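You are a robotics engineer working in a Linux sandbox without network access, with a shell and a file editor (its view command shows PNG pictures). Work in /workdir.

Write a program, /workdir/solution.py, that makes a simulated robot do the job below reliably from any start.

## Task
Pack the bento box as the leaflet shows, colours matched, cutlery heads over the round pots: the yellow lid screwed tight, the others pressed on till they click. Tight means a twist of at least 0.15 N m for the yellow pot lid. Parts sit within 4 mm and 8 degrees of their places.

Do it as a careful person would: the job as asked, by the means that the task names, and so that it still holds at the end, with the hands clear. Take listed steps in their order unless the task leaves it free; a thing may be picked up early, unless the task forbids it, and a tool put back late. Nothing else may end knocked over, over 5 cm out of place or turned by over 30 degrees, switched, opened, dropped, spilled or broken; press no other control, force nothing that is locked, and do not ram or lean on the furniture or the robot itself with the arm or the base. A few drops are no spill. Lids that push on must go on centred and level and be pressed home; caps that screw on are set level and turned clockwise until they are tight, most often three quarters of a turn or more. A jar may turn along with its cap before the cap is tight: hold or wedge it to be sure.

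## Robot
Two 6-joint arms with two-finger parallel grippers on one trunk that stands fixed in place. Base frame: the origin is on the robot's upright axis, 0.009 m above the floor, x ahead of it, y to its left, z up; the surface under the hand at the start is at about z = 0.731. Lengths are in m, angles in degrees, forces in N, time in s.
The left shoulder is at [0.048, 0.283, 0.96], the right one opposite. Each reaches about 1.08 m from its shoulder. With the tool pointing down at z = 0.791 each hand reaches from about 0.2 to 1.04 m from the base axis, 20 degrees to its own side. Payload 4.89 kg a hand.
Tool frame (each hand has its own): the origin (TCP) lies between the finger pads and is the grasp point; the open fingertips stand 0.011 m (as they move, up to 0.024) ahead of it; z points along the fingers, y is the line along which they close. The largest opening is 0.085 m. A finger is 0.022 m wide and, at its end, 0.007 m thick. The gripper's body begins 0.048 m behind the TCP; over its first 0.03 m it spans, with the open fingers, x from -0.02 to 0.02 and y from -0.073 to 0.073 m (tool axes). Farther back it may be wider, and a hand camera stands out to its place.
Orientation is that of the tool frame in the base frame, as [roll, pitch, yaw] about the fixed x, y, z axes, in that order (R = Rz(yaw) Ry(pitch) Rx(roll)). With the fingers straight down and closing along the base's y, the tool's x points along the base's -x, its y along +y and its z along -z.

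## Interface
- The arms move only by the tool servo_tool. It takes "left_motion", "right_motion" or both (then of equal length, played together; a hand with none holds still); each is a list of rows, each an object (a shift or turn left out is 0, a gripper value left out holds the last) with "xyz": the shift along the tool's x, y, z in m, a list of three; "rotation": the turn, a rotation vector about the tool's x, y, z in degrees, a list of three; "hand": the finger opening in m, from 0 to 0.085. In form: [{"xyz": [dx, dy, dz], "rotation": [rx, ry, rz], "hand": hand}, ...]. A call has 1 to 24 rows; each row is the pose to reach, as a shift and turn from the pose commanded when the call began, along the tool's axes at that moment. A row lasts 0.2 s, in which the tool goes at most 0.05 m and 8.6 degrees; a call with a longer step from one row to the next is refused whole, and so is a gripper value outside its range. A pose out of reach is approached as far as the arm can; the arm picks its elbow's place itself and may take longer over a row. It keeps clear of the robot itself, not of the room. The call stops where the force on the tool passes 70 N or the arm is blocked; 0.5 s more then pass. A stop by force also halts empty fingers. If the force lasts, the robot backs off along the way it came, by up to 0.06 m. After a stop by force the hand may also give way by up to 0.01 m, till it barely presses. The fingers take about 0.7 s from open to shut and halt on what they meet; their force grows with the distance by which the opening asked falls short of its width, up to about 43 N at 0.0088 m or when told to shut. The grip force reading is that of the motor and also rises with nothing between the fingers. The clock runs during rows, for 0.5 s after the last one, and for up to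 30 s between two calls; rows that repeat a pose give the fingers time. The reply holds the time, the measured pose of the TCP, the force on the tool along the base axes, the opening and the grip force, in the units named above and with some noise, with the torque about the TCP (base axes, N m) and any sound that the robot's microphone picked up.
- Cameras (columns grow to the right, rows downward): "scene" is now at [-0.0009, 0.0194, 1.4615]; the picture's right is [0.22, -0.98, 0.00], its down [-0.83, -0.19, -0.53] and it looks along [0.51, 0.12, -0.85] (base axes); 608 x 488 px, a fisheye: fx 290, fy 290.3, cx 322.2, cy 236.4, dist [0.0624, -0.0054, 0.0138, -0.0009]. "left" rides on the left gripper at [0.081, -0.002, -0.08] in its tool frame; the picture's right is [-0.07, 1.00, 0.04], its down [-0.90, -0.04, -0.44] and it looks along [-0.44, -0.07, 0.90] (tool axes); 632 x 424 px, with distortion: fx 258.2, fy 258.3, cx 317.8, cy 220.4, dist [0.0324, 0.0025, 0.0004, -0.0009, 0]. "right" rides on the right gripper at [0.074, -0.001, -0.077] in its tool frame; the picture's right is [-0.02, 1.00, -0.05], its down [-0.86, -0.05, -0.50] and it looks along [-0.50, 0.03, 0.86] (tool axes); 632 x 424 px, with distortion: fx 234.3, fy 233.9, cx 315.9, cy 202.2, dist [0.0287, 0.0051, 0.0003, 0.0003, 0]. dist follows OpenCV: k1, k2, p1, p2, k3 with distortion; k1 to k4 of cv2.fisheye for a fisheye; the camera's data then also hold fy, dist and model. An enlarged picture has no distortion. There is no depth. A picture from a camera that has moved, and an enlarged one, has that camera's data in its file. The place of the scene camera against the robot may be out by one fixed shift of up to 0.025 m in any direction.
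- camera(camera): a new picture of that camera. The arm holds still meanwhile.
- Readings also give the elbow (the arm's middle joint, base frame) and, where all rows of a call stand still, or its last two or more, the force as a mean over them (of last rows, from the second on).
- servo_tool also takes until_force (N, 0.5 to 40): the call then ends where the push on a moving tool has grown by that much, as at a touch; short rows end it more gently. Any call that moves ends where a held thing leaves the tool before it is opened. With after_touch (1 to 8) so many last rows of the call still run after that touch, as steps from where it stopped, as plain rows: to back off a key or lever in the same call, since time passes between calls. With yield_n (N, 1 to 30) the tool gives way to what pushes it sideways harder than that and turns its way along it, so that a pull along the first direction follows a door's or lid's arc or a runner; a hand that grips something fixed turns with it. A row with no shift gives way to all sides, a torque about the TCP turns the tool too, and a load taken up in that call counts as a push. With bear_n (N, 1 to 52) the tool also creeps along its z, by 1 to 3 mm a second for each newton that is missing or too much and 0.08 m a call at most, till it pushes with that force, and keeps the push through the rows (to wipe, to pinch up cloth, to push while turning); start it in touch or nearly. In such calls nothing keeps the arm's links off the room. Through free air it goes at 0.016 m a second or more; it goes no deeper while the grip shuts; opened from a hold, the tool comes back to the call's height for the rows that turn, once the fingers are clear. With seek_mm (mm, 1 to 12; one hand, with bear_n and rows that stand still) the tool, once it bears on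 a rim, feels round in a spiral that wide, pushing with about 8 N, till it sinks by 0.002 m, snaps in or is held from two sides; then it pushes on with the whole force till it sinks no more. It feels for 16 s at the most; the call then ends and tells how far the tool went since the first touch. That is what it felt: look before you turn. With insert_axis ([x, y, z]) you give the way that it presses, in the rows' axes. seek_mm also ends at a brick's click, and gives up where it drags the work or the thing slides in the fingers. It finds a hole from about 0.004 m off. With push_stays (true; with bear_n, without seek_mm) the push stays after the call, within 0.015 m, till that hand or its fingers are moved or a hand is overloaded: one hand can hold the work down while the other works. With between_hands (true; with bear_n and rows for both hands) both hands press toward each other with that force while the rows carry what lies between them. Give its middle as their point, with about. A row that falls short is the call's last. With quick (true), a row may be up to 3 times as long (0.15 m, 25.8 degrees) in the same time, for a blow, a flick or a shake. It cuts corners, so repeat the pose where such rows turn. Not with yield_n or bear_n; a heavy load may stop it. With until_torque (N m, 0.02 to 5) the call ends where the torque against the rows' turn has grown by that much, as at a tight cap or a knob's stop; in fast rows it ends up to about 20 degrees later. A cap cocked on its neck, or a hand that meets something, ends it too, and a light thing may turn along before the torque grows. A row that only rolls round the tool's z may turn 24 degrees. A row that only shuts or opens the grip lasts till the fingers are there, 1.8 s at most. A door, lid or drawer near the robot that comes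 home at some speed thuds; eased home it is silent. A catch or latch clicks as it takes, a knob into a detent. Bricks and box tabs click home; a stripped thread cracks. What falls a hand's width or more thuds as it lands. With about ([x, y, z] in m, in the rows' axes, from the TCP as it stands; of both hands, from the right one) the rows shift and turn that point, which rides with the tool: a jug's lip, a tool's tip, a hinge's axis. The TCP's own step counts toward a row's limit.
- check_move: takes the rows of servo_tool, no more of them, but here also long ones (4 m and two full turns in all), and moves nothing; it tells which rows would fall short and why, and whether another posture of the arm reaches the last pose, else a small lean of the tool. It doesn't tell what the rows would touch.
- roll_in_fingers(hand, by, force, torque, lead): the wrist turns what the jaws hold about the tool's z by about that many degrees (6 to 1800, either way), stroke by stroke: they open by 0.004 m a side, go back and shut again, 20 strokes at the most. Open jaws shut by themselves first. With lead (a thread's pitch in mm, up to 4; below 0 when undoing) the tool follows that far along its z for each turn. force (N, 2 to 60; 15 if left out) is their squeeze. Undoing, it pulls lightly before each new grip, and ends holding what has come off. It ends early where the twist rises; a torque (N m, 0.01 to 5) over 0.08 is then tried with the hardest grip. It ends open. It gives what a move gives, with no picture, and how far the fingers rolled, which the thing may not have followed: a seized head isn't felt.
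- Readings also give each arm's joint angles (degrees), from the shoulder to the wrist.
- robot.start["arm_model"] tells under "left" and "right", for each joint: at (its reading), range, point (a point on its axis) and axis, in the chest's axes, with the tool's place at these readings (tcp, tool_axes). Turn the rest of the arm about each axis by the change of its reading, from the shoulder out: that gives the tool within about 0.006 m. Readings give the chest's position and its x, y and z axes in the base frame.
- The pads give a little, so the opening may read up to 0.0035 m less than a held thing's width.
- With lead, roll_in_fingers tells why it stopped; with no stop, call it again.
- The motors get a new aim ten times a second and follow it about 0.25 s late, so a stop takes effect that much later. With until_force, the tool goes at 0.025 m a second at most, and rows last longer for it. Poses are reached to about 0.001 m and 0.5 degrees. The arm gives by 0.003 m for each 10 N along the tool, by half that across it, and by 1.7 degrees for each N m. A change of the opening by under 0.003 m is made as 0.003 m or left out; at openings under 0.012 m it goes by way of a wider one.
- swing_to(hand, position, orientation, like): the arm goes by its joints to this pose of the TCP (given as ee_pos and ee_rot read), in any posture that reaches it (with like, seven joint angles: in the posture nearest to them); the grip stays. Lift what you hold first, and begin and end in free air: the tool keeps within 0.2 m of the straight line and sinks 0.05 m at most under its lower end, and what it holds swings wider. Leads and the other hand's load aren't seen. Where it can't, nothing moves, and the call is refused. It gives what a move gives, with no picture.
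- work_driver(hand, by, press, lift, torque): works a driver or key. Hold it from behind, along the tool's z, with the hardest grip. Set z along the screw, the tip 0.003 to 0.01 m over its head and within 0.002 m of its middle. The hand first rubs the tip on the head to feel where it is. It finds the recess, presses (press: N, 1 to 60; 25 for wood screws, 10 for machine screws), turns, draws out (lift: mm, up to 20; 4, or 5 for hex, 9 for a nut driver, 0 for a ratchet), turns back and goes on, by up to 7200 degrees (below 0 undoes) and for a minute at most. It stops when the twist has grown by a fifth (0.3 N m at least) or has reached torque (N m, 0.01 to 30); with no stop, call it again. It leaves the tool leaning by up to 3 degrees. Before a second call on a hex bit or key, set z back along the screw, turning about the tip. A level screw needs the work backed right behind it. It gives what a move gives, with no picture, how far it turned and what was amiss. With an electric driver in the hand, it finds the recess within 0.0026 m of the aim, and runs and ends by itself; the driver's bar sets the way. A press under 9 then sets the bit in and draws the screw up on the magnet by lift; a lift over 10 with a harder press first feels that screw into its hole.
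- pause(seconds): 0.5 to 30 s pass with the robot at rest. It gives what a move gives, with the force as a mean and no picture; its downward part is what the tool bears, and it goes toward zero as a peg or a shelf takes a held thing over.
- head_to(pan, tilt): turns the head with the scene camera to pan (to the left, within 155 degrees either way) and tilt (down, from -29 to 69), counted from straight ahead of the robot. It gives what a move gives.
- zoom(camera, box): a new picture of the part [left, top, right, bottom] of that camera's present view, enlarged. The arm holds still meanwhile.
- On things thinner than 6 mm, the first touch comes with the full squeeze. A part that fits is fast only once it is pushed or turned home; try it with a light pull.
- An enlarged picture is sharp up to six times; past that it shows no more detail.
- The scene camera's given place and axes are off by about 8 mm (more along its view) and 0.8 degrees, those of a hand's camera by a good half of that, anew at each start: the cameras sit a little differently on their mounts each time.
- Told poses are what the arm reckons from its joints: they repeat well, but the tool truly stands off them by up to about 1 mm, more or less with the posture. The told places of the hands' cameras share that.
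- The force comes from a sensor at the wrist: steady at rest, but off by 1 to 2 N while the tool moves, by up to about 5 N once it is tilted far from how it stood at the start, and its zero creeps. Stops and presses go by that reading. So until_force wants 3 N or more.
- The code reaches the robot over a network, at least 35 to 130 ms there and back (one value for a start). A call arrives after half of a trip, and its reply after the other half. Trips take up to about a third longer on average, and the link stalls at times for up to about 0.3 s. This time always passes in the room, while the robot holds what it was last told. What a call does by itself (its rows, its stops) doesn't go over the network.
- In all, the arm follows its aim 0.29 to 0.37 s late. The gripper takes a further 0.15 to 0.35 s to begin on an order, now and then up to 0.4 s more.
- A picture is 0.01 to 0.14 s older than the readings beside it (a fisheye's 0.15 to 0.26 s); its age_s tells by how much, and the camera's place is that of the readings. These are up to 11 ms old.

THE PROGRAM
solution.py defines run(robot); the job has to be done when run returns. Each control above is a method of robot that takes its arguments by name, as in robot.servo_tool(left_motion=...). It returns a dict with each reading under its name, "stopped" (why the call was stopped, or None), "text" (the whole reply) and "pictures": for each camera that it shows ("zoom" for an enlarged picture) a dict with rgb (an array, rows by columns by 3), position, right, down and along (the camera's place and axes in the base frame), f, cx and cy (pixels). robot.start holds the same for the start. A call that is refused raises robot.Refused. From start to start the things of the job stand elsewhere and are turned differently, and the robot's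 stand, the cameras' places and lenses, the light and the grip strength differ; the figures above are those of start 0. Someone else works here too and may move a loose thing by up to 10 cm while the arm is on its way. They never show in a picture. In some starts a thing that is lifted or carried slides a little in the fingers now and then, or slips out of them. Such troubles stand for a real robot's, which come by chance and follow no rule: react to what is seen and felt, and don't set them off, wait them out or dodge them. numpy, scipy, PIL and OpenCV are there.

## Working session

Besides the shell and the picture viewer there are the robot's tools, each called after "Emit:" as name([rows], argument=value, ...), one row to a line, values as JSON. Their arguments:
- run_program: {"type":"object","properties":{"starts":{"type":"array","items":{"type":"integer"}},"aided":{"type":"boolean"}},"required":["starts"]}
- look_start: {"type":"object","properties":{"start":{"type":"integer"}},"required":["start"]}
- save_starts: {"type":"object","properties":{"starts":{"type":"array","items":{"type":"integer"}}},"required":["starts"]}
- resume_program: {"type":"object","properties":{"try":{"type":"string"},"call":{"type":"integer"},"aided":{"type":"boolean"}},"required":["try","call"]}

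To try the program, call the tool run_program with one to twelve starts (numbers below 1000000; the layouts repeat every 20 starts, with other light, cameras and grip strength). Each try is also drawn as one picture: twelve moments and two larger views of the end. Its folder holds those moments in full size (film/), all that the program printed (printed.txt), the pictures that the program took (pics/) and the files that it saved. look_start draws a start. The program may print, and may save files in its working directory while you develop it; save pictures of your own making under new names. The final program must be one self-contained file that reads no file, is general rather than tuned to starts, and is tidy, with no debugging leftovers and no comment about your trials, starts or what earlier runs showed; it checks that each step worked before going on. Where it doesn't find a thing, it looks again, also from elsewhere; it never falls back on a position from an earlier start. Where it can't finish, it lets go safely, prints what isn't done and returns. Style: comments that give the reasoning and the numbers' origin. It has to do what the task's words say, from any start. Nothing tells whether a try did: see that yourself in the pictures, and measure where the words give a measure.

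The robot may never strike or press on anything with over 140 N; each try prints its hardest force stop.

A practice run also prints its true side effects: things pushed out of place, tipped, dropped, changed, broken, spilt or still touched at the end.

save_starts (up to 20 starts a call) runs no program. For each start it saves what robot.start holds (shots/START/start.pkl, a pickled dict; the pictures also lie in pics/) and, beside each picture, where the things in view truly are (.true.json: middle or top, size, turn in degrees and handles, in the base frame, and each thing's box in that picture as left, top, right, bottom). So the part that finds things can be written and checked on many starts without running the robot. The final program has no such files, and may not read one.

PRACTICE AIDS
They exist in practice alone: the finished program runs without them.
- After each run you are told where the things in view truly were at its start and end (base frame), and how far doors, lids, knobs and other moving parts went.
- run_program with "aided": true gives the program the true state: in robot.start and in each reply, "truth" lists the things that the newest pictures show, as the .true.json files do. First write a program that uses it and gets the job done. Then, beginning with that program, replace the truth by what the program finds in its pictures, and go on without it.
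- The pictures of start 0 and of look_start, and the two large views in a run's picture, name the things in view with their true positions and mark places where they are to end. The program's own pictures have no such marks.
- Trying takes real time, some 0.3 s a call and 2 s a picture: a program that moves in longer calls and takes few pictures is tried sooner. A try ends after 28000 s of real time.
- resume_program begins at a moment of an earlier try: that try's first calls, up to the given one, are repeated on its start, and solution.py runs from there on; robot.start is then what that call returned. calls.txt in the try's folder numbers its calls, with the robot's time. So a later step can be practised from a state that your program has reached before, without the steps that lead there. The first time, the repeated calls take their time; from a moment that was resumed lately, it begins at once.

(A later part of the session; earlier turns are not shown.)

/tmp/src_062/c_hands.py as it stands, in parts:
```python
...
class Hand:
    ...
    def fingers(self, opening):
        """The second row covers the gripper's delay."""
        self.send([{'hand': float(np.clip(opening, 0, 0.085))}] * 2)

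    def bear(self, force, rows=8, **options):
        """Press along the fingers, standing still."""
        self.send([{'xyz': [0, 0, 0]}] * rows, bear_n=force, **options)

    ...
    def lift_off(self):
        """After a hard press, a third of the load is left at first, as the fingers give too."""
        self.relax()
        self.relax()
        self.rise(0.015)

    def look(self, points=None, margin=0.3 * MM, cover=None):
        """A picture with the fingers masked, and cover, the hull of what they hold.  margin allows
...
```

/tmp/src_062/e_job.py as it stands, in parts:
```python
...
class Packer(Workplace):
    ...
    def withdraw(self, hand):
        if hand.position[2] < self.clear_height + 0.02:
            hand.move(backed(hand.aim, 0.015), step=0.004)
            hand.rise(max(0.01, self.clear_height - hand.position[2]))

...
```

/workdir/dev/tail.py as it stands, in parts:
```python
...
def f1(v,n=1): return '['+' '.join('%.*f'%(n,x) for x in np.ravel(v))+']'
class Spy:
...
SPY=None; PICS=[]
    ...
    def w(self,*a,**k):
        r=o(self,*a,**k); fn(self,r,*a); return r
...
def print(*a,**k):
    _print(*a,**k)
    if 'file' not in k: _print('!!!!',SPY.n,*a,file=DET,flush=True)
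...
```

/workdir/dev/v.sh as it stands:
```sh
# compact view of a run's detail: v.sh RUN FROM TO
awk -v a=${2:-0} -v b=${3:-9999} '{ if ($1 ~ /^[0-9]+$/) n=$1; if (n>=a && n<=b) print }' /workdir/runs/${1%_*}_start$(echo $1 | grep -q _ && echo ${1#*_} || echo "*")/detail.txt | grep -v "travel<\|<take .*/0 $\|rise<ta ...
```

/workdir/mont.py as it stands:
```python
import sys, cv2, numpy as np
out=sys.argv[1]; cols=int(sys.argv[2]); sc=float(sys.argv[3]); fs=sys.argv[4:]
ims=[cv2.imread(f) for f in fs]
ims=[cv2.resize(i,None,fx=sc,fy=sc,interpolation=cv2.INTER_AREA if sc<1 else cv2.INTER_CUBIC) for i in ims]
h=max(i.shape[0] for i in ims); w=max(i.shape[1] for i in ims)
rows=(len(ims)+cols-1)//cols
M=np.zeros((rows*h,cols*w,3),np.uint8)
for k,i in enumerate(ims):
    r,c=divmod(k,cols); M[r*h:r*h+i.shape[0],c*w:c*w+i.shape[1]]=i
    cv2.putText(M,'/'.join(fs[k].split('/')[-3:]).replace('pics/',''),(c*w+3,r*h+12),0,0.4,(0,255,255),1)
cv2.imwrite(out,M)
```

```bash
cd /workdir && cat src/c_hands.py src/f_run.py
```

```text
# --------------------------------------------------------------------------- cameras and hands

DOWNWARD = np.diag([-1.0, 1.0, -1.0, 1.0])     # the tool at yaw 0: its camera on the robot's side
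WRIST_RANGE = 168.0     # the last joint turns 175 degrees either way
REACH = 0.9             # from the shoulder's axis, with the tool pointing down
FLIPPED_REACH = 0.46    # ... and with the wrist flipped, where a joint meets its end sooner
CREEP = 2 * MM          # per row: at 10 mm/s a touch stops the arm before the force builds up
LANDING = np.array([0.8 * MM] * 3 + [0.45] * 3)    # it moves in steps of 1 mm and 0.5 degrees
TOUCH = 4.0             # N; the reading is off by up to 2 N while the tool moves


def tool_pose(position, yaw):
    return pose_of(position, yaw) @ DOWNWARD


def backed(tool, distance):
    return tool @ pose_of((0, 0, -distance))


class Camera:
    def __init__(self, robot, name):
        self.robot, self.name = robot, name
        self.lens = robot.start['pictures'][name]
        self.error = np.eye(4)

    def enlarge(self, told, points):
        """A picture of the part of the view that holds the points; with None, of all of it."""
        lens = self.lens
        size = np.array(lens['rgb'].shape[1::-1])
        low, high = np.zeros(2), size
        if points is not None:
            rays = apply(inverse(told @ self.error), points)
            rays = np.clip(rays / np.maximum(rays[:, 2:], 0.01), (-2, -2, 1), (2, 2, 1))
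            matrix = np.array([[lens['f'], 0, lens['cx']],
                               [0, lens.get('fy', lens['f']), lens['cy']], [0, 0, 1]], float)
            model = cv2.fisheye if lens.get('model') == 'fisheye' else cv2
            pixels = model.projectPoints(rays[None], np.zeros(3), np.zeros(3), matrix,
                                         np.array(lens.get('dist', [0] * 4), float))[0]
            low = np.clip(pixels.reshape(-1, 2).min(0), 0, size - 60)
            high = np.clip(pixels.reshape(-1, 2).max(0), low + 60, size)
        reply = self.robot.zoom(camera=self.name, box=[int(v) for v in (*low, *high)])
        return Picture(reply['pictures']['zoom'], self)


class Hand:
    """One arm.  pose is the measured pose of its tool, aim the commanded one."""

    def __init__(self, robot, side):
        self.robot, self.side, self.sign = robot, side, 1 if side == 'left' else -1
        self.camera = Camera(robot, side)
        self.shoulder = np.array(robot.start['arm_model'][side]['point'][0][:2])
        self.parking = tool_pose((0.45, 0.42 * self.sign, 1.13), 0)
        self.clicks, self.holding, self.aim = 0, None, np.eye(4)
        self.read(robot.start)
        self.aim = self.pose
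        self.mount = inverse(self.pose) @ told_pose(self.camera.lens)

    def read(self, reply):
        self.pose = pose_of(reply[f'{self.side}_ee_pos'])
        self.pose[:3, :3] = Rotation.from_euler('xyz', reply[f'{self.side}_ee_rot'],
                                                degrees=True).as_matrix()
        self.force = np.array(reply[f'{self.side}_wrist_force'])
        self.opening = reply[f'{self.side}_gripper_width']
        self.joints = np.array(reply[f'{self.side}_joint angles'])
        self.stopped = reply['stopped']
        self.clicks += bool(re.search('heard:.*(click|snap)', reply['text']))
        # The arm lands anywhere within LANDING of its aim.  Chasing that would double the error,
        # so only a larger miss is taken in full as a change of the aim.
        miss = np.r_[apply(inverse(self.aim), self.position), turn_between(self.aim, self.pose)]
        miss *= np.where(abs(miss) > LANDING, 1, 0.2)
        self.aim = self.aim @ twist(miss[:3], np.radians(miss[3:]))

    @property
    def position(self):
        return self.pose[:3, 3]

    @property
    def flipped(self):
        """Whether the hand hangs 0.1 m behind its wrist, and not ahead of it."""
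        return self.joints[5] < 0

    def heading(self, position):
        """The yaw at which the wrist joint is in its middle; the hand hangs 0.134 m inward of
        the arm's plane."""
        x, y = position[:2] - self.shoulder
        inward = self.sign * np.arcsin(min(1, 0.134 / np.hypot(x, y)))
        return np.degrees(np.arctan2(y, x) + inward) + 180 * self.flipped

    def wrist(self, pose):
        return wrap(yaw_of(pose) - self.heading(pose[:3, 3]))

    def distance(self, pose):
        """Of the wrist, 0.25 m behind the TCP, from the shoulder's axis."""
        return np.linalg.norm(backed(pose, 0.25)[:2, 3] - self.shoulder)

    def is_near(self, pose):
        """At the table's level the arm gets within 0.28 m of its shoulder's axis only flipped."""
        return self.distance(pose) < 0.29

    def flip(self, height):
        """Swing the wrist over, which also turns the hand by half a turn."""
        position = np.r_[self.shoulder + (0.3, 0), height]
        yaw = self.heading(position)
        self.travel(tool_pose(position, yaw), height)
        like = self.joints - np.sign(self.joints[5]) * np.array((0, 0, 0, 0, 180, 180, 0))
        self.aim = tool_pose(position, yaw + 180)
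        self.order(self.robot.swing_to, hand=self.side, position=position.tolist(),
                   orientation=[180, 0, float(wrap(yaw))], like=like.tolist())

    def order(self, control, **arguments):
        try:
            self.read(control(**arguments))
        except self.robot.Refused as refusal:
            self.aim = self.pose
            raise Setback(f'a move of the {self.side} hand was refused: {refusal}') from refusal

    def send(self, rows, **options):
        self.order(self.robot.servo_tool, **{f'{self.side}_motion': rows}, **options)
        if self.holding and 'left the tool' in (self.stopped or ''):
            raise Setback(f'the {self.holding} slipped in the fingers')

    def play(self, poses, opening=None, **options):
        """Up to 24 poses as the rows of one call."""
        rows = [{'xyz': apply(inverse(self.aim), pose[:3, 3]).tolist(),
                 'rotation': turn_between(self.aim, pose).tolist()} for pose in poses]
        if opening is not None:
            rows[0]['hand'] = float(np.clip(opening, 0, 0.085))
        self.aim = poses[-1]
        self.send(rows, **options)

    def follow(self, poses, opening=None, **options):
        """Returns whether the arm got through the poses without a stop."""
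        for stretch in (poses[k:k + 24] for k in range(0, len(poses), 24)):
            self.play(stretch, opening, **options)
            if self.stopped:
                return False
            if np.linalg.norm(self.position - stretch[-1][:3, 3]) > 0.01:
                if self.position[0] < 0.32:     # up against the robot's body, only ahead is free
                    self.play(self.line(self.aim, pose_of((0.04, 0, 0)) @ self.aim, 5 * MM),
                              until_force=TOUCH)
                raise Setback(f'the {self.side} hand does not reach that far')
        return True

    def line(self, start, end, step):
        """Poses from start to end, turning the way that the wrist joint allows."""
        yaws = [self.heading(pose[:3, 3]) + self.wrist(pose) for pose in (start, end)]
        leans = [turn_between(tool_pose((0, 0, 0), yaw), pose)
                 for yaw, pose in zip(yaws, (start, end))]
        turn = abs(yaws[1] - yaws[0]) + np.linalg.norm(leans[1] - leans[0])
        shift = end[:3, 3] - start[:3, 3]
        # 7 degrees a row keep the 24 rows of a call under half a turn.
        count = int(np.ceil(max(1, np.linalg.norm(shift) / step, turn / 7)))
        return [tool_pose(start[:3, 3] + t * shift, yaws[0] + t * (yaws[1] - yaws[0]))
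                @ twist((0, 0, 0), np.radians(leans[0] + t * (leans[1] - leans[0])))
                for t in np.arange(1, count + 1) / count]

    def move(self, *waypoints, step=0.035, opening=None):
        """Through free air; the last pose is repeated so that the arm is at rest afterwards."""
        poses = [pose for start, end in zip((self.aim, *waypoints), waypoints)
                 for pose in self.line(start, end, step)]
        while not self.follow(poses + poses[-1:], opening):
            # A thing that both fingertips merely leant on also counts as held, and as lost.
            if 'left the tool' not in self.stopped:
                raise Setback(f'the {self.side} hand was stopped on its way')
            poses = poses[np.argmin([np.linalg.norm(pose - self.aim) for pose in poses]):]

    def feel(self, goal, force=TOUCH, step=CREEP):
        """Creep toward the goal.  Returns whether something was met."""
        return not self.follow(self.line(self.aim, goal, step), until_force=force)

    def rise(self, by, step=0.015):
        self.move(raised(self.aim, by), step=step)

    def travel(self, goal, height, opening=None):
        """Up to the height, across, and down to the goal."""
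        over = [raised(pose, max(0, height - pose[2, 3])) for pose in (self.aim, goal)]
        self.move(*over, goal, opening=opening)

    def fingers(self, opening):
        """The second row covers the gripper's delay."""
        self.send([{'hand': float(np.clip(opening, 0, 0.085))}] * 2)

    def bear(self, force, rows=8, **options):
        """Press along the fingers, standing still."""
        self.send([{'xyz': [0, 0, 0]}] * rows, bear_n=force, **options)

    def screw(self, angle, force, torque):
        """Turn clockwise while bearing down.  Returns whether the twist grew by the torque."""
        self.bear(force, 4)
        self.send([{'rotation': [0, 0, turn]} for turn in range(6, angle + 1, 6)],
                  bear_n=force, until_torque=torque)
        return 'torque' in (self.stopped or '')

    def relax(self):
        """Take the load off the arm, which gives by 0.3 mm a newton along the tool and by half
        that across it."""
        load = self.pose[:3, :3].T @ self.force
        if np.linalg.norm(load) > 3:
            self.send([{'xyz': (load * (0.15, 0.15, 0.3) * MM * t).tolist()} for t in (0.5, 1, 1)])

    def lift_off(self):
        """After a hard press, a third of the load is left at first, as the fingers give too."""
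        self.relax()
        self.relax()
        self.rise(0.015)

    def look(self, points=None, margin=0.3 * MM, cover=None):
        """A picture with the fingers masked, and cover, the hull of what they hold.  margin allows
        for the camera's unknown place."""
        picture = self.camera.enlarge(self.pose @ self.mount, points)
        for block in gripper_blocks(self.opening)[:-1]:
            x, y, z = np.add(block, (-margin, margin))
            picture.hide(apply(self.pose, [(i, j, k) for i in x for j in y for k in z]))
        if cover is not None:
            picture.hide(apply(self.pose, cover))
        return picture


def run(robot):
    packer = Packer(robot)
    try:
        packer.set_up()
        packer.pack()
        print('The bento box is packed and shut.')
    except (Setback, robot.Refused) as reason:
        print(f"Giving up: {reason}.  Not done: {', '.join(sum(packer.to_do, []))}.")
    for hand in packer.hands:
        try:
            packer.park(hand)
        except (Setback, robot.Refused) as reason:
            print(f'The {hand.side} hand is not parked: {reason}.')
```

```bash
cd /workdir && W=170 sh dev/v.sh 064_189 358 375; W=170 sh dev/v.sh 064_189 406 440
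```

```text
358 r move<sight<set_in 5 p [626.4 -18.7 839.1] [-179.9 -0.1 -100.1] F [1.1 -0.4 0.4] T [0.09 0.14 0.02] w 51.3/38 
 360 fit held brown lid 0.91 d [0.2 -0.2 -0.2] [-0.0 -0.0 -0.1] at [626.1 -19.4 813.7] -100.2
 360 fit held brown lid 0.95 d [-0.2 -0.2 -0.7] [-0.0 -0.0 -0.1] at [626.2 -19.0 813.3] -100.2
 360 fit held brown lid 0.95 d [-0.2 -0.2 4.3] [-0.0 -0.0 -0.1] at [626.2 -19.0 813.2] -100.2
 360 fit held brown lid 0.95 d [-0.2 -0.2 9.3] [-0.0 -0.0 -0.1] at [626.2 -19.0 813.2] -100.2
 360 fit held brown lid 0.18 d [0.1 0.4 4.6] [0.0 -0.0 -0.1] at [626.7 -19.5 803.6] -100.2
 360 fit held brown lid 0.89 d [-0.4 -0.3 3.2] [-0.0 -0.7 -0.1] at [626.2 -18.8 813.2] -100.2
 360 fit held brown lid 0.89 d [5.6 -0.3 3.3] [-0.0 -0.8 -0.1] at [626.2 -18.8 813.3] -100.2
 360 fit held brown lid 0.41 d [-0.9 -0.2 3.3] [-0.0 -0.0 -0.0] at [625.3 -24.2 813.3] -100.1
== held brown lid seen [-0.2 0.2 0.7] tilt 0.1
361 r move<set_in 4 p [620.5 -63.6 838.9] [175.8 0.0 -100.1] F [0.5 -0.1 0.1] T [0.03 0.07 0.00] w 51.3/39 
362 r feel<lower 9 p [620.5 -63.1 807.3] [175.8 0.0 -100.1] F [0.8 -0.6 0.4] T [0.09 0.08 0.00] w 51.3/39 
363 r feel<set_down<lower 11 p [620.4 -64.0 797.4] [175.8 0.0 -100.1] F [1.0 -0.4 0.7] T [0.06 0.01 -0.03] w 51.3/39 stopped in row 9 (
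== lower brown lid True off [0.3 0.3 -1.7] [0.0 -0.0 0.2]
364 r fingers<let_go 2 p [620.5 -64.1 797.2] [175.9 0.0 -99.5] F [1.3 -1.4 -0.8] T [0.15 -0.14 -0.04] w 53.1/0 
365 r move<withdraw<let_go 5 p [621.4 -63.9 812.5] [175.8 0.0 -99.6] F [1.2 -0.7 -0.3] T [0.13 0.16 -0.01] w 54.0/0 
366 r move<rise<withdraw 4 p [621.5 -63.8 847.3] [175.8 0.0 -99.6] F [0.5 -0.4 -0.1] T [0.08 0.05 0.00] w 54.0/0 
367 r move<lean_on 2 p [618.2 -64.0 847.4] [-180.0 0.3 -99.6] F [1.4 -0.2 -0.1] T [0.04 0.18 0.01] w 54.0/0 
368 r fingers<lean_on<press_home 2 p [618.2 -64.0 847.4] [-180.0 0.2 -99.6] F [1.1 -0.6 0.1] T [0.10 0.15 0.00] w 0.0/31 
369 r feel<lean_on 8 p [618.6 -63.8 811.3] [-180.0 0.2 -99.6] F [1.0 0.0 0.8] T [0.03 0.13 0.02] w 0.0/32 
370 r feel<lean_on 9 p [618.7 -63.6 804.4] [-180.0 0.2 -99.6] F [1.1 -0.3 1.5] T [0.06 0.13 0.01] w 0.0/29 stopped in row 9 (
== lean brown lid 1.2
371 r bear<press_home 8 {'bear_n': 15} p [618.9 -63.3 803.9] [-179.8 0.2 -99.6] F [0.6 -1.7 14.2] T [-0.01 0.16 0.03] w 0.0/29 
372 r bear<press_home 8 {'bear_n': 30} p [619.1 -63.7 802.5] [-179.7 0.2 -99.5] F [-3.4 -3.5 29.6] T [-0.08 0.20 0.04] w 0.0/29 heard: snap
373 r relax<lift_off<press_home 3 p [619.0 -64.0 802.9] [-179.8 0.3 -99.6] F [1.3 0.4 12.8] T [0.10 0.07 0.02] w 0.0/29 
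374 r relax<lift_off<press_home 3 p [618.7 -63.9 803.2] [-179.9 0.2 -99.6] F [2.1 -0.6 4.1] T [0.03 0.02 0.02] w 0.0/29 
375 r move<rise<lift_off 3 p [618.3 -63.9 817.5] [-180.0 0.2 -99.6] F [1.7 -0.5 -0.4] T [0.08 0.25 -0.01] w 0.0/31 
==== state 375 left [['green lid', 'red lid']] cpu 62
406 r move<rise<lift_off 3 p [675.8 -184.1 817.0] [180.0 0.1 170.6] F [1.6 -0.2 -0.4] T [0.03 0.22 -0.01] w 0.0/28 
==== state 406 left [['green lid']] cpu 62
 412 search green lid [0.51 0.49 0.44 0.44 0.36 0.33] [713.8 -68.4 741.2] 81.1
 412 search green lid [0.72 0.72 0.70 0.34 0.33 0.27] [695.1 -76.8 768.6] 80.5
 412 search green lid [0.62 0.61 0.60 0.40 0.37 0.31] [690.2 -79.2 776.1] 81.0
 412 search green lid [0.64 0.60 0.60 0.35 0.31 0.30] [687.7 -76.6 781.4] 81.1
 412 search green lid [0.63 0.63 0.40 0.33 0.33 0.32] [679.3 -83.9 789.1] 79.7
 412 search overturned green lid [0.49 0.49 0.49 0.44 0.37 0.33] [713.8 -75.1 741.1] 80.4
 412 search overturned green lid [0.71 0.71 0.71 0.34 0.29 0.25] [694.9 -76.8 768.7] 80.4
 412 search overturned green lid [0.61 0.61 0.60 0.60 0.40 0.39] [690.0 -79.3 776.1] 81.0
 412 search overturned green lid [0.62 0.61 0.59 0.35 0.32 0.32] [687.4 -76.6 781.5] 81.2
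 412 search overturned green lid [0.58 0.58 0.52 0.33 0.32 0.25] [683.3 -77.6 788.8] 80.8
 412 fit way_up other 0.05 d [-0.0 0.8 0.0] [0.0 0.0 0.0] at [694.2 -76.7 768.8] 80.4
 416 search green lid [0.49 0.49 0.49 0.45 0.36 0.34] [721.6 -81.1 737.4] 81.2
 416 search overturned green lid [0.49 0.49 0.49 0.42 0.36 0.30] [721.3 -81.1 737.4] 81.2
 416 askew green lid 0.95 [697.7 -78.0 765.4] tilt 1
 416 askew green lid 0.95 [697.7 -78.0 765.4] tilt 1
 416 askew green lid 0.95 [697.7 -78.0 765.4] tilt 1
 416 askew green lid 0.95 [697.3 -77.8 765.9] tilt 0
 416 askew green lid 0.60 [708.9 -66.6 752.8] tilt 22
 416 fit way_up other 0.16 d [-0.0 1.0 0.0] [-0.0 0.0 -0.0] at [696.4 -77.7 765.9] 80.6
 418 search green lid [0.44 0.44 0.42 0.30 0.29 0.25] [697.6 -90.3 737.4] 80.3
 418 search overturned green lid [0.44 0.44 0.44 0.37 0.33 0.25] [697.5 -90.1 737.4] 80.3
 418 askew green lid 0.83 [694.8 -78.5 762.9] tilt 4
 418 askew green lid 0.87 [694.9 -77.7 766.4] tilt 2
 418 askew green lid 0.83 [695.0 -77.9 765.5] tilt 0
 418 fit way_up other 0.00 d [-0.0 0.0 0.0] [0.0 0.0 0.0] at [694.9 -77.8 766.4] 80.7
```

```bash
cd /workdir && ls runs/064_start189/dbg | sed -n 60,140p | tr '\n' ' '; ls runs/064_start189; cat runs/064_start189/printed.txt | tail -30 | cut -c1-200
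```

```text
084.pkl 087.jpg 087.pkl 094.jpg 094.pkl 095.jpg 095.pkl 100.jpg 100.pkl 106.jpg 106.pkl 108.jpg 108.pkl 111.jpg 111.pkl 113.jpg 113.pkl 116.jpg 116.pkl 123.jpg 123.pkl 124.jpg 124.pkl 129.jpg 129.pkl 135.jpg 135.pkl 137.jpg 137.pkl 139.jpg 139.pkl 141.jpg 141.pkl 144.jpg 144.pkl 150.jpg 150.pkl 151.jpg 151.pkl 155.jpg 155.pkl 161.jpg 161.pkl 163.jpg 163.pkl 165.jpg 165.pkl 167.jpg 167.pkl 170.jpg 170.pkl 176.jpg 176.pkl 177.jpg 177.pkl 181.jpg 181.pkl 187.jpg 187.pkl 189.jpg 189.pkl 191.jpg 191.pkl 193.jpg 193.pkl 196.jpg 196.pkl 203.jpg 203.pkl 204.jpg 204.pkl 208.jpg 208.pkl 214.jpg 214.pkl 216.jpg 216.pkl 218.jpg 218.pkl 220.jpg 220.pkl calls.txt
dbg
detail.txt
film
film.png
pics
printed.txt
solution.py
state
the green lid does not lie true; trying again
the fingers did not get round the green lid; trying again
the green lid is not where it was seen; trying again
the green lid is not where it was seen; trying again
the fingers did not get round the green lid; trying again
the fingers did not get round the green lid; trying again
the fingers did not get round the green lid; trying again
the green lid is not where it was seen; trying again
the fingers did not get round the green lid; trying again
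the fingers did not get round the green lid; trying again
the fingers did not get round the green lid; trying again
the fingers did not get round the green lid; trying again
gave up: the fingers did not get round the green lid
left: [['green lid'], ['cutlery rest'], ['spoon', 'fork'], ['box lid']] calls 784 cpu 182
```

```bash
cd /workdir && ls runs/064_start189/dbg/*.jpg | awk -F/ '{print $4}' | awk -F. '$1>=322 && $1<=422' | tr '\n' ' '; python3 mont.py /tmp/m.png 2 0.8 runs/064_start189/dbg/324.jpg runs/064_start189/dbg/326.jpg runs/064_start189/dbg/357.jpg runs/064_start189/dbg/359.jpg; W=170 sh dev/v.sh 064_189 228 242
```

```text
324.jpg 326.jpg 327.jpg 345.jpg 347.jpg 350.jpg 357.jpg 359.jpg 360.jpg 377.jpg 379.jpg 382.jpg 388.jpg 390.jpg 391.jpg 408.jpg 409.jpg 410.jpg 412.jpg 414.jpg 416.jpg 418.jpg 420.jpg 422.jpg  229 fit find_box box 1.00 d [-0.3 0.4 0.0] [0.0 0.0 -0.0] at [647.8 -122.2 737.4] -97.8
 230 fit held lettuce tub 0.98 d [-0.1 0.2 -0.2] [0.0 0.0 0.1] at [645.1 -137.1 818.7] 82.5
 230 fit held lettuce tub 0.96 d [0.0 0.2 -0.4] [0.0 -0.0 0.1] at [645.1 -137.0 818.6] 82.5
 230 fit held lettuce tub 0.96 d [0.0 0.2 4.6] [0.0 -0.0 0.0] at [645.1 -137.0 818.6] 82.4
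 230 fit held lettuce tub 0.96 d [0.0 0.2 9.6] [0.0 -0.0 0.1] at [645.1 -137.0 818.6] 82.5
 230 fit held lettuce tub 0.14 d [0.0 -0.2 -1.4] [0.0 -0.0 -0.0] at [645.4 -137.1 802.6] 82.4
 230 fit held lettuce tub 0.96 d [0.1 0.2 3.5] [0.0 -0.0 0.0] at [645.1 -137.0 818.5] 82.4
 230 fit held lettuce tub 0.96 d [-5.9 0.2 3.5] [0.0 -0.0 0.0] at [645.1 -136.9 818.5] 82.4
 230 fit held lettuce tub 0.24 d [-3.5 0.2 4.1] [0.0 -0.4 0.1] at [643.8 -146.5 819.2] 82.5
== held lettuce tub seen [0.1 0.2 0.2] tilt 0.4
231 r move<set_in 6 p [695.2 -72.9 869.8] [-179.8 0.1 -98.1] F [0.5 -0.9 -0.1] T [0.14 0.06 0.01] w 44.4/19 
232 r feel<lower 18 p [695.0 -72.8 800.1] [-179.8 0.1 -98.1] F [1.3 -0.1 0.8] T [0.03 0.16 0.02] w 44.4/18 
233 r feel<set_down<lower 9 p [695.2 -72.7 791.8] [-179.8 0.1 -98.1] F [0.2 -1.3 2.0] T [0.20 0.12 0.02] w 44.4/19 stopped in row 9 (
== lower lettuce tub True off [-0.6 -0.4 0.2] [0.2 -0.1 0.2]
 234 fit <genexpr> box 1.00 d [0.0 0.2 0.3] [0.0 0.0 -0.1] at [648.0 -122.2 737.7] -97.9
235 r fingers<let_go 2 p [695.1 -72.7 791.8] [-179.8 0.1 -98.1] F [1.1 -0.6 0.4] T [0.11 0.14 0.01] w 47.1/0 
236 r move<withdraw<let_go 5 p [694.7 -72.9 806.4] [-179.8 0.1 -98.1] F [0.5 -0.5 0.0] T [0.08 0.04 -0.01] w 47.1/0 
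237 r move<rise<withdraw 4 p [694.6 -72.9 847.4] [-179.8 0.1 -98.1] F [0.6 -0.7 -0.6] T [0.11 0.06 -0.02] w 47.1/0 
 240 fit find_box box 0.96 d [-0.4 1.6 -0.1] [0.0 0.0 -0.4] at [649.4 -122.0 737.3] -98.2
241 r move<inspect 5 p [704.7 -11.3 877.2] [179.9 -0.2 -97.7] F [0.0 -1.2 0.2] T [0.19 -0.02 -0.01] w 85.2/0 
 242 fit inspect lettuce tub 1.00 d [-0.1 -0.8 0.0] [0.0 0.0 0.1] at [695.8 -73.5 741.1] -98.1
==== state 242 left [['green lid', 'brown lid', 'red lid', 'yellow lid']] cpu 58
```

View /tmp/m.png

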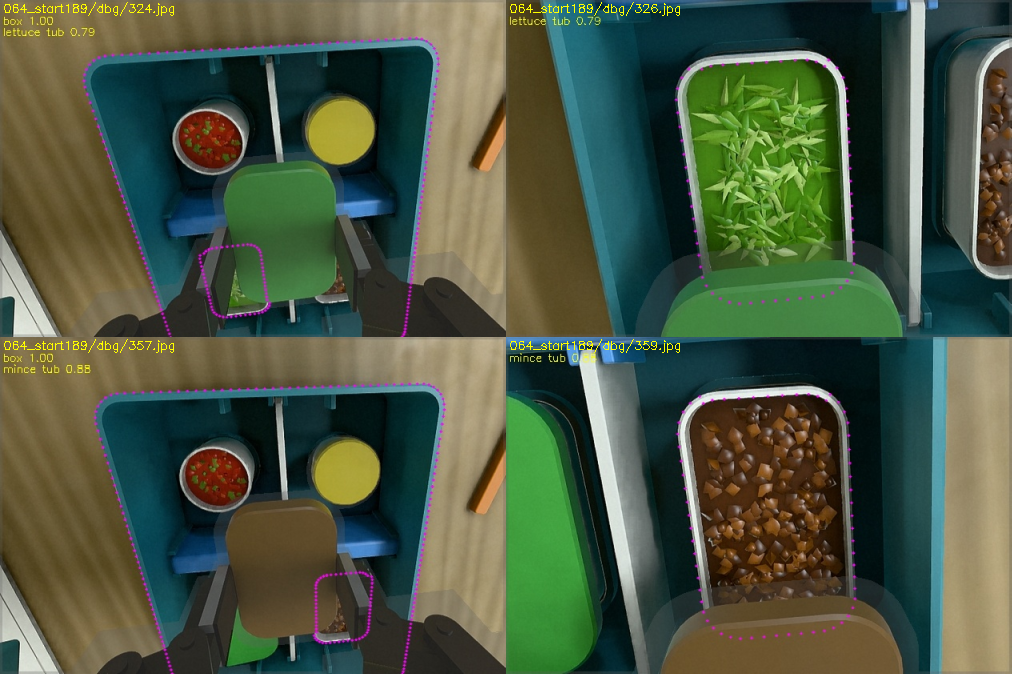

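```bash
cd /workdir && cat dev/build.sh dev/final.sh; ls dev; cat dev/x_n.py; sed -n 1,200p dev/tail.py 2>/dev/null | tail -90
```

```text
cd /workdir && cat src/[a-e]_*.py dev/tail.py > solution.py && python3 -m py_compile solution.py
cd /workdir && cat src/[a-f]_*.py > solution.py && python3 -m py_compile solution.py
base0.py
base1.py
brown.py
build.sh
cfg.json
check.py
check2.py
colors.py
cols.py
cut.py
dims.py
ed.py
expo.py
fall.py
fall2.py
final.sh
heights.py
held.py
ik2.py
k.sh
leaf.py
leaf2.py
leaf3.py
leaf4.py
leaf5.py
leaf6.py
letgo.py
levels.py
m1.py
m2.py
m3.py
m4.py
m5.py
m6.py
m7.py
miss.py
off.py
pitch.py
recog.py
refit.py
rest.py
s.sh
shots.py
show.py
slips.py
sum.py
surv.py
surv1.py
surv2.py
surv3.py
surv4.py
t1.py
t2.py
t3.py
tail.py
tail_survey.py
tell.py
tell2.py
there.py
torq.py
two.py
v.sh
w2.py
w3.py
w4.py
w5.py
w6.py
wall.py
x1.py
x2.py
x3.py
x4.py
x_drag.py
x_f.py
x_n.py
x_o.py
x_p.py
x_s.py
x_stop.py
w.to_do=w.to_do[:1]+[[]]*0
import builtins
full=[list(s) for s in STEPS]
k=[i for i,s in enumerate(STEPS) if w.to_do[0][0] in s][0]
w.to_do=[CFG.get('only') or w.to_do[0]]+full[k+1:]
if CFG.get('forget'): w.loose=[]
n=len(w.to_do); tries=0
while len(w.to_do)==n and tries<8:
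    tries+=1
    try: w.pack_one()
    except Setback as e:
        print(e)
        for h in w.hands: w.withdraw(h)
        im=p.data['rgb'].copy(); im[p.clear==0]=im[p.clear==0]*0.7+30
        best={}
        for name,shape,scale,pose,sup in p.fits:
            if sup>=best.get(name,(0,0,0,0.3))[3]: best[name]=(shape,scale,pose,sup)
        for k,(name,(shape,scale,pose,sup)) in enumerate(best.items()):
            T=inverse(p.pose)@sized(pose,scale); pts,ac,c=shape.outline(inverse(T)[:3,3])
            for u,v in p.pixels(apply(T,pts[c])):
                if abs(u)<5000 and abs(v)<5000: cv2.circle(im,(int(u*16),int(v*16)),18,(255,0,255),-1,cv2.LINE_AA,4)
            cv2.putText(im,'%s %.2f'%(name,sup),(3,30+14*k),0,0.45,(255,255,0),1)
        cv2.imwrite('dbg/%03d.jpg'%p.n,im[...,::-1])
        pickle.dump(dict(data=p.data,clear=np.packbits(p.clear),camera=p.camera.name,err=p.camera.error,truth=p.truth,fits=[(n,sc,po,su) for n,sh,sc,po,su in p.fits]),open('dbg/%03d.pkl'%p.n,'wb'))
_fp=fit_pose
def fit_pose(shape,scale,pictures,pose,shift,turn,*a,**k):
    r=_fp(shape,scale,pictures,pose,shift,turn,*a,**k)
    name=next((n for n,s in list(SHAPES.items())+[('box',BOX),('ribs',RIBS)] if s.patches is shape.patches),getattr(shape,'name','other'))
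    for p in pictures: p.fits.append((name,shape,scale,r[0],r[1]))
    import sys
    f=sys._getframe(1); who=f.f_code.co_name
    if who=='fit_standing': who=f.f_back.f_code.co_name
    if who=='fit': who='search' if f.f_back.f_code.co_name=='search' or f.f_back.f_back.f_code.co_name=='search' else 'held'
    if who not in('search','fit_askew'):
        d=inverse(pose)@r[0]
        det('   ',pictures[0].n,'fit',who,name,'%.2f'%r[1],'d',f1(d[:3,3]*1000),f1(turn_between(pose,r[0])),'at',f1(r[0][:3,3]*1000),'%.1f'%yaw_of(r[0]))
    return r
_se=search
def search(shape,scale,picture,*a,**k):
    r=_se(shape,scale,picture,*a,**k)
    if picture.camera.name!='scene' and shape is not DOTS and r and r[0][0]>0.3:
        det('   ',picture.n,'search',next((n for n,s in SHAPES.items() if s is shape),'other'),f1([q for q,_ in r],2),f1(r[0][1][:3,3]*1000),'%.1f'%yaw_of(r[0][1]))
    return r
_fa=fit_askew
def fit_askew(shape,scale,picture,pose):
    r=_fa(shape,scale,picture,pose)
    if r[0]>0.55: det('   ',picture.n,'askew',next(n for n,s in SHAPES.items() if s is shape),'%.2f'%r[0],f1(r[1][:3,3]*1000),'tilt %.0f'%tilt_of(r[1]))
    return r
def wrapm(cls,name,fn):
    o=getattr(cls,name)
    def w(self,*a,**k):
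        r=o(self,*a,**k); fn(self,r,*a); return r
    setattr(cls,name,w)
def state(w):
    os.makedirs('state',exist_ok=True)
    d={k:v for k,v in w.__dict__.items() if k not in('robot','hands','head')}
    pickle.dump(dict(d=d,start=SPY.start,err=[c.error for c in (w.head,w.hands[0].camera,w.hands[1].camera)]),open('state/%d.pkl'%SPY.n,'wb'))
wrapm(Packer,'approach',lambda w,r:det('== approach',r[0],f1(r[1][:3,3]*1000),'%.1f'%yaw_of(r[1]),'merit %.1f'%(r[2][0]*1000),'room %.1f'%(1000*w.room(r[2][2],r[2][3],r[1]))))
wrapm(Packer,'lower',lambda w,r,hand,goal,*a:det('== lower',hand.holding,r,'off',f1(1000*apply(inverse(goal),hand.position)),f1(turn_between(goal,hand.pose))))
wrapm(Packer,'free_place',lambda w,r,*a:det('== free',f1(r[:3,3]*1000),'%.0f'%yaw_of(r)))
wrapm(Packer,'lean_on',lambda w,r,hand,name,yaw:det('== lean',name,'%.1f'%(1000*r)))
TN={'spoon':'travel spoon','fork':'travel fork','green lid':'green tub lid','brown lid':'brown tub lid','red lid':'red pot lid','yellow lid':'yellow pot lid','box lid':'bento lid'}
def truly(name,near):
    c=[t for t in SPY.truth or [] if t['name']==TN.get(name,name)]
    return min(c,key=lambda t:np.linalg.norm(np.array(t['centre'])-near)) if c else None
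def sh(w,r,hand,name,held):
    mid=(0,0,{'box lid':18.1}.get(name,SHAPES[name].height/2)*w.mm)
    a,b=apply(held,mid),apply(r,mid); t=truly(name,hand.position)
    det('== held',name,'seen',f1(1000*(b-a)),'tilt %.1f'%tilt_of(hand.pose@r),*(('true',f1(1000*(apply(inverse(hand.pose),t['centre'])-a)),t['tilt']) if t else ()))
wrapm(Packer,'sight_held',sh)
_print=print
def print(*a,**k):
    _print(*a,**k)
    if 'file' not in k: _print('!!!!',SPY.n,*a,file=DET,flush=True)
def done(w,r): state(w); det('==== state',SPY.n,'left',w.to_do[:1],'cpu %.0f'%time.process_time())
wrapm(Packer,'pack_one',done); wrapm(Packer,'set_up',done)
def run(robot):
    global SPY
    SPY=Spy(robot)
    resumed=robot.start.get('clock',1)>0
    if resumed:
        CFG.update(json.load(open('/workdir/dev/cfg.json'))); S=pickle.load(open(CFG['state'],'rb')); SPY.start=S['start']; n0=int(os.path.basename(CFG['state'])[:-4])
    w=Packer(SPY)
    try:
        if resumed:
            w.__dict__.update(S['d'])
            for c,e in zip((w.head,w.hands[0].camera,w.hands[1].camera),S['err']): c.error=e
            SPY.n=n0; rep=SPY.pause(seconds=0.5)
            for h in w.hands: h.read(rep)
        else:
            w.set_up()
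            det('leaflet',f1(w.leaflet[:2,3]*1000),yaw_of(w.leaflet),w.leaflet_half)
            det('scale %.4f table %.4f'%(w.scale,w.table),'; '.join('%s %s %d'%(n,f1(p[:2,3]*1000,0),yaw_of(p)) for n,p in w.loose))
        if resumed and CFG.get('exec'): exec(open(CFG['exec']).read(),dict(globals(),w=w))
        else: w.pack()
        for h in w.hands: w.park(h)
    except Setback as e:
        print('gave up:',e)
        for h in w.hands: h.look()
    except Exception:
        det(traceback.format_exc()); print(traceback.format_exc()[-120:])
    finally:
        flush(0); print('left:',w.to_do,'calls',SPY.n,'cpu %.0f'%time.process_time())
```

```bash
cd /workdir && grep -h "== lean" runs/06[14]_*/detail.txt | grep -v yellow | awk '{print $3,$4,$5}' | sort | awk '{k=$1" "$2; a[k]=a[k]" "$3} END{for(k in a) print k, a[k]}'; grep -H "== lower \(green\|brown\|red\)" runs/04[89]_*/detail.txt runs/06[14]_*/detail.txt | awk '{gsub(/[\[\]]/,""); if ($7*$7+$8*$8>1.5 || $5=="False") print}' | cut -c6-140; grep -c "seek_mm" runs/04[89]_*/detail.txt runs/06[14]_*/detail.txt | grep -v ":0"
```

```text
red lid  0.9 1.0 1.0 1.1 1.1 1.1 1.2 1.2 1.2 1.2 1.3 1.3 1.3 1.3 1.3 1.3 1.3 1.4 1.4 1.4 1.5 1.5 1.7
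box lid  1.5 1.5 1.8 1.9 1.9 1.9 2.0 2.0 2.0 2.2 2.3 2.4 2.4 2.5 2.5 2.5 2.5 2.6 2.7 2.7 2.8 3.1
green lid  1.0 1.0 1.0 1.0 1.1 1.2 1.2 1.2 1.2 1.2 1.2 1.2 1.3 1.3 1.4 1.4 1.4 1.4 1.4 1.4 1.5 1.6
brown lid  1.0 1.1 1.2 1.2 1.2 1.2 1.2 1.2 1.2 1.2 1.2 1.3 1.3 1.3 1.3 1.3 1.4 1.4 1.4 1.4 1.4 1.5 1.5
049_start153/detail.txt:== lower red lid True off 1.5 0.4 -2.8 -0.0 -0.1 -0.1
049_start158/detail.txt:== lower green lid False off -0.9 0.5 -6.5 0.2 -0.1 -0.2
049_start158/detail.txt:== lower green lid False off -2.8 0.6 -5.6 0.2 -0.2 0.1
049_start158/detail.txt:== lower green lid False off -2.4 0.0 -5.6 -0.1 -0.1 -0.1
049_start158/detail.txt:== lower green lid False off -1.9 0.9 -6.7 -0.1 0.1 -0.3
049_start158/detail.txt:== lower green lid False off -2.4 0.0 -6.0 -0.1 -0.1 -0.0
049_start158/detail.txt:== lower green lid False off -3.1 0.9 -5.9 0.2 0.2 0.2
049_start158/detail.txt:== lower green lid False off -1.3 0.8 -6.5 -0.1 -0.1 0.1
049_start158/detail.txt:== lower green lid False off -2.9 -0.3 -6.3 0.1 -0.1 -0.3
049_start158/detail.txt:== lower green lid False off -2.4 -0.0 -5.8 0.0 -0.0 -0.0
049_start158/detail.txt:== lower green lid False off -1.1 1.2 -6.6 0.0 0.3 -0.1
049_start158/detail.txt:== lower green lid False off -3.2 0.3 -5.6 0.1 0.0 0.3
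061_start173/detail.txt:== lower red lid True off -1.6 0.3 -1.6 -0.1 0.0 0.1
064_start189/detail.txt:== lower green lid True off 5.7 1.6 -1.1 1.0 -0.4 2.1
runs/048_start141/detail.txt:1
runs/049_start157/detail.txt:1
runs/049_start158/detail.txt:11
runs/061_start169/detail.txt:1
runs/061_start173/detail.txt:1
runs/064_start189/detail.txt:1
```

```bash
cd /workdir && for r in 048_start141 049_start157 061_start169 061_start173; do echo $r; grep -B3 -A1 "seek_mm" runs/$r/detail.txt | sed "s/{'until_force': 4.0}//; s/  */ /g" | cut -c1-230; done; grep -h "== lower \(green\|brown\) lid True" runs/04[89]_*/detail.txt runs/06[14]_*/detail.txt | awk '{gsub(/[\[\]]/,""); printf "%s ", $9}'; echo; for r in runs/06[14]_*; do echo -n "$(grep -o 'scale [0-9.]*' $r/detail.txt | head -1) "; grep -h "== lower \(green\|brown\) lid True" $r/detail.txt | awk '{gsub(/[\[\]]/,""); printf "%s ", $9}'; echo; done | sort
```

```text
048_start141
326 r feel<lower<set_in 10 p [533.7 -14.8 814.9] [-178.5 -0.1 -179.9] F [-1.2 -0.3 0.7] T [0.05 -0.20 0.01] w 55.7/37 
327 r feel<set_down<lower 12 p [534.0 -14.4 806.3] [-178.5 -0.1 -179.9] F [-0.2 -0.2 1.3] T [0.06 -0.08 -0.01] w 55.7/36 stopped in row 9 (
328 r bear<set_down<lower<set_in 8 {'bear_n': 8} p [534.3 -14.0 805.9] [-178.3 0.2 -179.9] F [-1.5 -0.8 8.2] T [0.21 -0.16 0.00] w 55.7/37 
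329 r bear<lower<set_in 8 {'bear_n': 8, 'seek_mm': 4} p [534.5 -13.3 806.0] [-178.4 0.0 -180.0] F [-4.2 -2.4 8.3] T [0.12 -0.10 0.00] w 55.7/37 the right tool went since the first touch: [0.0002, 0.0006, 0.0]
330 r relax<lower<set_in 3 p [534.4 -13.8 806.2] [-178.5 0.1 -179.5] F [-1.7 -0.2 3.4] T [0.03 -0.21 0.00] w 55.7/37 
049_start157
545 l send<move<set_in 3 p [579.8 -34.0 858.0] [-179.8 -0.2 173.1] F [0.5 0.1 -0.4] T [-0.03 0.12 0.00] w 12.2/33 
546 l send<feel<lower 4 p [579.7 -34.1 842.3] [-179.8 -0.3 173.1] F [0.7 -0.3 0.8] T [0.04 0.15 0.01] w 12.2/33 
547 l send<feel<set_down<lower 11 p [579.6 -34.1 837.4] [-179.8 -0.2 173.1] F [0.1 -0.2 1.2] T [0.01 0.08 -0.01] w 12.2/33 stopped in row 7 (
548 l send<bear<lower<set_in 8 {'bear_n': 8, 'seek_mm': 4} p [582.5 -35.3 830.7] [179.8 -1.0 173.2] F [1.3 0.2 1.1] T [-0.01 0.21 -0.02] w 12.2/33 the left tool went since the first touch: [0.0025, -0.0011, -0.0064] | stopped in r
== lower spoon True off [-2.9 -0.5 0.5] [-0.2 0.7 -0.3]
061_start169
363 r feel<lower 8 p [696.6 -73.9 808.8] [-175.8 -0.2 -97.9] F [0.3 0.2 -1.3] T [-0.02 0.10 0.00] w 51.2/40 
364 r feel<set_down<lower 12 p [696.4 -74.0 800.3] [-175.8 -0.2 -97.9] F [0.0 0.0 -0.3] T [0.01 0.05 -0.01] w 51.2/40 stopped in row 9 (
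365 r bear<set_down<lower<set_in 8 {'bear_n': 8} p [696.8 -73.9 800.1] [-176.2 -0.1 -97.8] F [-1.3 -1.4 8.3] T [0.01 0.34 0.06] w 51.2/39 
366 r bear<lower<set_in 8 {'bear_n': 8, 'seek_mm': 4} p [696.9 -74.2 800.0] [-175.9 0.1 -97.9] F [-0.2 -1.4 7.6] T [-0.03 0.35 0.06] w 51.2/40 the right tool went since the first touch: [0.0002, -0.0003, -0.0001]
367 r relax<lower<set_in 3 p [696.6 -73.5 800.2] [-175.8 0.1 -97.1] F [-0.1 -0.1 3.7] T [-0.01 0.16 -0.01] w 51.2/40 
061_start173
386 r feel<lower 9 p [660.9 144.3 812.7] [176.5 0.1 115.7] F [0.2 1.0 0.5] T [-0.16 0.03 -0.01] w 52.4/35 
387 r feel<set_down<lower 12 p [660.9 144.1 805.5] [176.6 0.1 115.7] F [0.5 1.0 0.5] T [-0.19 0.07 0.00] w 52.4/35 stopped in row 9 (
388 r bear<set_down<lower<set_in 8 {'bear_n': 8} p [661.0 144.2 805.3] [176.9 0.0 115.7] F [-0.4 0.3 8.0] T [-0.31 0.39 0.02] w 52.4/35 
389 r bear<lower<set_in 8 {'bear_n': 8, 'seek_mm': 4} p [661.5 143.8 802.4] [176.4 -0.2 115.5] F [-1.1 1.5 3.6] T [-0.12 0.14 -0.02] w 52.4/34 the right tool went since the first touch: [0.0001, -0.0004, -0.0026]
== lower green lid True off [-0.3 0.2 -1.2] [-0.2 0.2 0.2]
-1.2 -1.6 -1.9 -2.0 -1.2 -1.4 -1.4 0.0 -1.0 -1.1 -1.2 -1.3 -1.2 -3.9 -1.5 -1.0 -1.3 -1.4 -1.2 -1.3 -1.8 -3.3 -3.1 -1.6 -1.2 -1.0 -1.4 -1.2 -0.9 -1.1 0.6 0.2 0.4 -1.2 -1.3 -1.0 -1.3 -1.3 -1.0 -1.1 -1.1 -1.4 -1.4 -1.4 -1.6 -1.5 -3.5 -1.4 -1.2 -1.7 -1.2 -1.7 -1.6 -1.2 -1.3 -1.1 -0.9 -1.0 0.1 -1.1 -1.1 -1.0 -1.2 -0.9 -1.3 -1.3 -1.4 -1.2 -1.0 -1.0 -1.5 -1.7 -1.2 -1.5 -1.5 -1.2 -1.3 -1.3 -0.9 -1.4 -1.3 -1.5 -1.1 -1.7 -1.2 -1.3 -1.1 -0.7 
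scale 0.9234 -1.1 -1.7 
scale 0.9242 -1.5 -3.5 
scale 0.9499 -1.1 -0.9 
scale 0.9507 -1.1 -0.7 
scale 0.9523 -1.2 -1.3 
scale 0.9546 -1.2 -1.3 
scale 0.9681 -1.3 -1.3 
scale 1.0087 -1.4 -1.2 
scale 1.0105 -1.5 -1.7 
scale 1.0143 -1.3 -1.3 
scale 1.0163 -1.4 -1.6 
scale 1.0216 -1.1 -1.0 
scale 1.0231 -1.2 -0.9 
scale 1.0351 -1.5 -1.2 
scale 1.0373 -1.4 -1.4 
scale 1.0429 -1.0 0.1 -1.1 
scale 1.0467 -1.0 -1.0 
scale 1.0542 -0.9 -1.4 
scale 1.0570 -1.2 -1.5 
scale 1.0675 -1.4 -1.2 
scale 1.0704 
scale 1.0731 -1.3 -1.5 
scale 1.0772 -1.7 -1.6 
scale 1.0790 -1.7 -1.2 
```

```bash
cd /workdir && sed -n 1,45p dev/tail.py | cut -c1-260; cat > dev/x_a.py <<'E'
h=w.hands[1]
def tr(tag):
    h.look()
    for t in SPY.truth or []:
        if t['name'] in('green tub lid','lettuce tub'): print(tag,t['name'],f1(np.array(t['centre'])*1000),t.get('turn'),t.get('tilt'))
h.aim=h.pose
tr('start')
h.bear(8); print(f1(h.position*1000),h.force,h.stopped); tr('8N')
h.bear(8,seek_mm=3); print(f1(h.position*1000),h.force,h.stopped); tr('seek')
h.lift_off(); w.withdraw(h); h.fingers(0.085); tr('end')
E
echo '{"state":"/workdir/runs/064_start189/state/311.pkl","exec":"/workdir/dev/x_a.py"}' > dev/cfg.json; sed -n 338,342p runs/064_start189/calls.txt | cut -c1-200
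```

```text
# ------------------------------------------------------------------ development wrapper
import pickle, time, os, traceback, json
CFG={}
DET=open('detail.txt','w')
def det(*a): print(*a,file=DET,flush=True)
def f1(v,n=1): return '['+' '.join('%.*f'%(n,x) for x in np.ravel(v))+']'
class Spy:
    def __init__(s,robot): s.r=robot; s.n=0; s.start=robot.start; s.Refused=robot.Refused; s.truth=None
    def __getattr__(s,name):
        if name.startswith('__'): raise AttributeError(name)
        def call(**kw):
            rep=getattr(s.r,name)(**kw); s.n+=1
            if rep.get('truth'): s.truth=rep['truth']
            if name=='swing_to': det(s.n,'swing',kw['hand'],f1(kw['position'],3),'like',f1(kw['like'],0),'got',f1(rep[kw['hand']+'_joint angles'],0),rep['stopped'])
            if name=='servo_tool':
                side='left' if 'left_motion' in kw else 'right'; rows=kw[side+'_motion']
                import inspect as I
                who='<'.join(f.function for f in I.stack(0)[2:8] if f.function not in ('follow','play','send','pack_one','pack','run','w','<module>','_run_code','_run_module_as_main'))
                extra=[l for l in rep['text'].split('\n') if not l.startswith(('clock','left_','right_','chest','head pan','left joints','right joints'))]
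                det(s.n,side[0],who,len(rows),{k:v for k,v in kw.items() if 'motion' not in k} or '','p',f1(np.array(rep[side+'_ee_pos'])*1000),f1(rep[side+'_ee_rot']),'F',f1(rep[side+'_wrist_force']),'T',f1(rep[side+'_wrist_torque'],2),'w %.1f/%.0f'%(rep[side
            return rep
        return call
SPY=None; PICS=[]
_pi=Picture.__init__
def pi(self,data,camera):
    _pi(self,data,camera); self.n=SPY.n; self.data=data; self.fits=[]; self.truth=SPY.truth; PICS.append(self)
    flush(6)
Picture.__init__=pi
def flush(keep):
    os.makedirs('dbg',exist_ok=True)
    while len(PICS)>keep:
        p=PICS.pop(0)
        im=p.data['rgb'].copy(); im[p.clear==0]=im[p.clear==0]*0.7+30
        best={}
        for name,shape,scale,pose,sup in p.fits:
            if sup>=best.get(name,(0,0,0,0.3))[3]: best[name]=(shape,scale,pose,sup)
        for k,(name,(shape,scale,pose,sup)) in enumerate(best.items()):
            T=inverse(p.pose)@sized(pose,scale); pts,ac,c=shape.outline(inverse(T)[:3,3])
            for u,v in p.pixels(apply(T,pts[c])):
                if abs(u)<5000 and abs(v)<5000: cv2.circle(im,(int(u*16),int(v*16)),18,(255,0,255),-1,cv2.LINE_AA,4)
            cv2.putText(im,'%s %.2f'%(name,sup),(3,30+14*k),0,0.45,(255,255,0),1)
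        cv2.imwrite('dbg/%03d.jpg'%p.n,im[...,::-1])
        pickle.dump(dict(data=p.data,clear=np.packbits(p.clear),camera=p.camera.name,err=p.camera.error,truth=p.truth,fits=[(n,sc,po,su) for n,sh,sc,po,su in p.fits]),open('dbg/%03d.pkl'%p.n,'wb'))
338 654.3 s servo_tool
339 656.7 s servo_tool
340 658.4 s servo_tool
341 660.1 s servo_tool
342 661.5 s servo_tool
```

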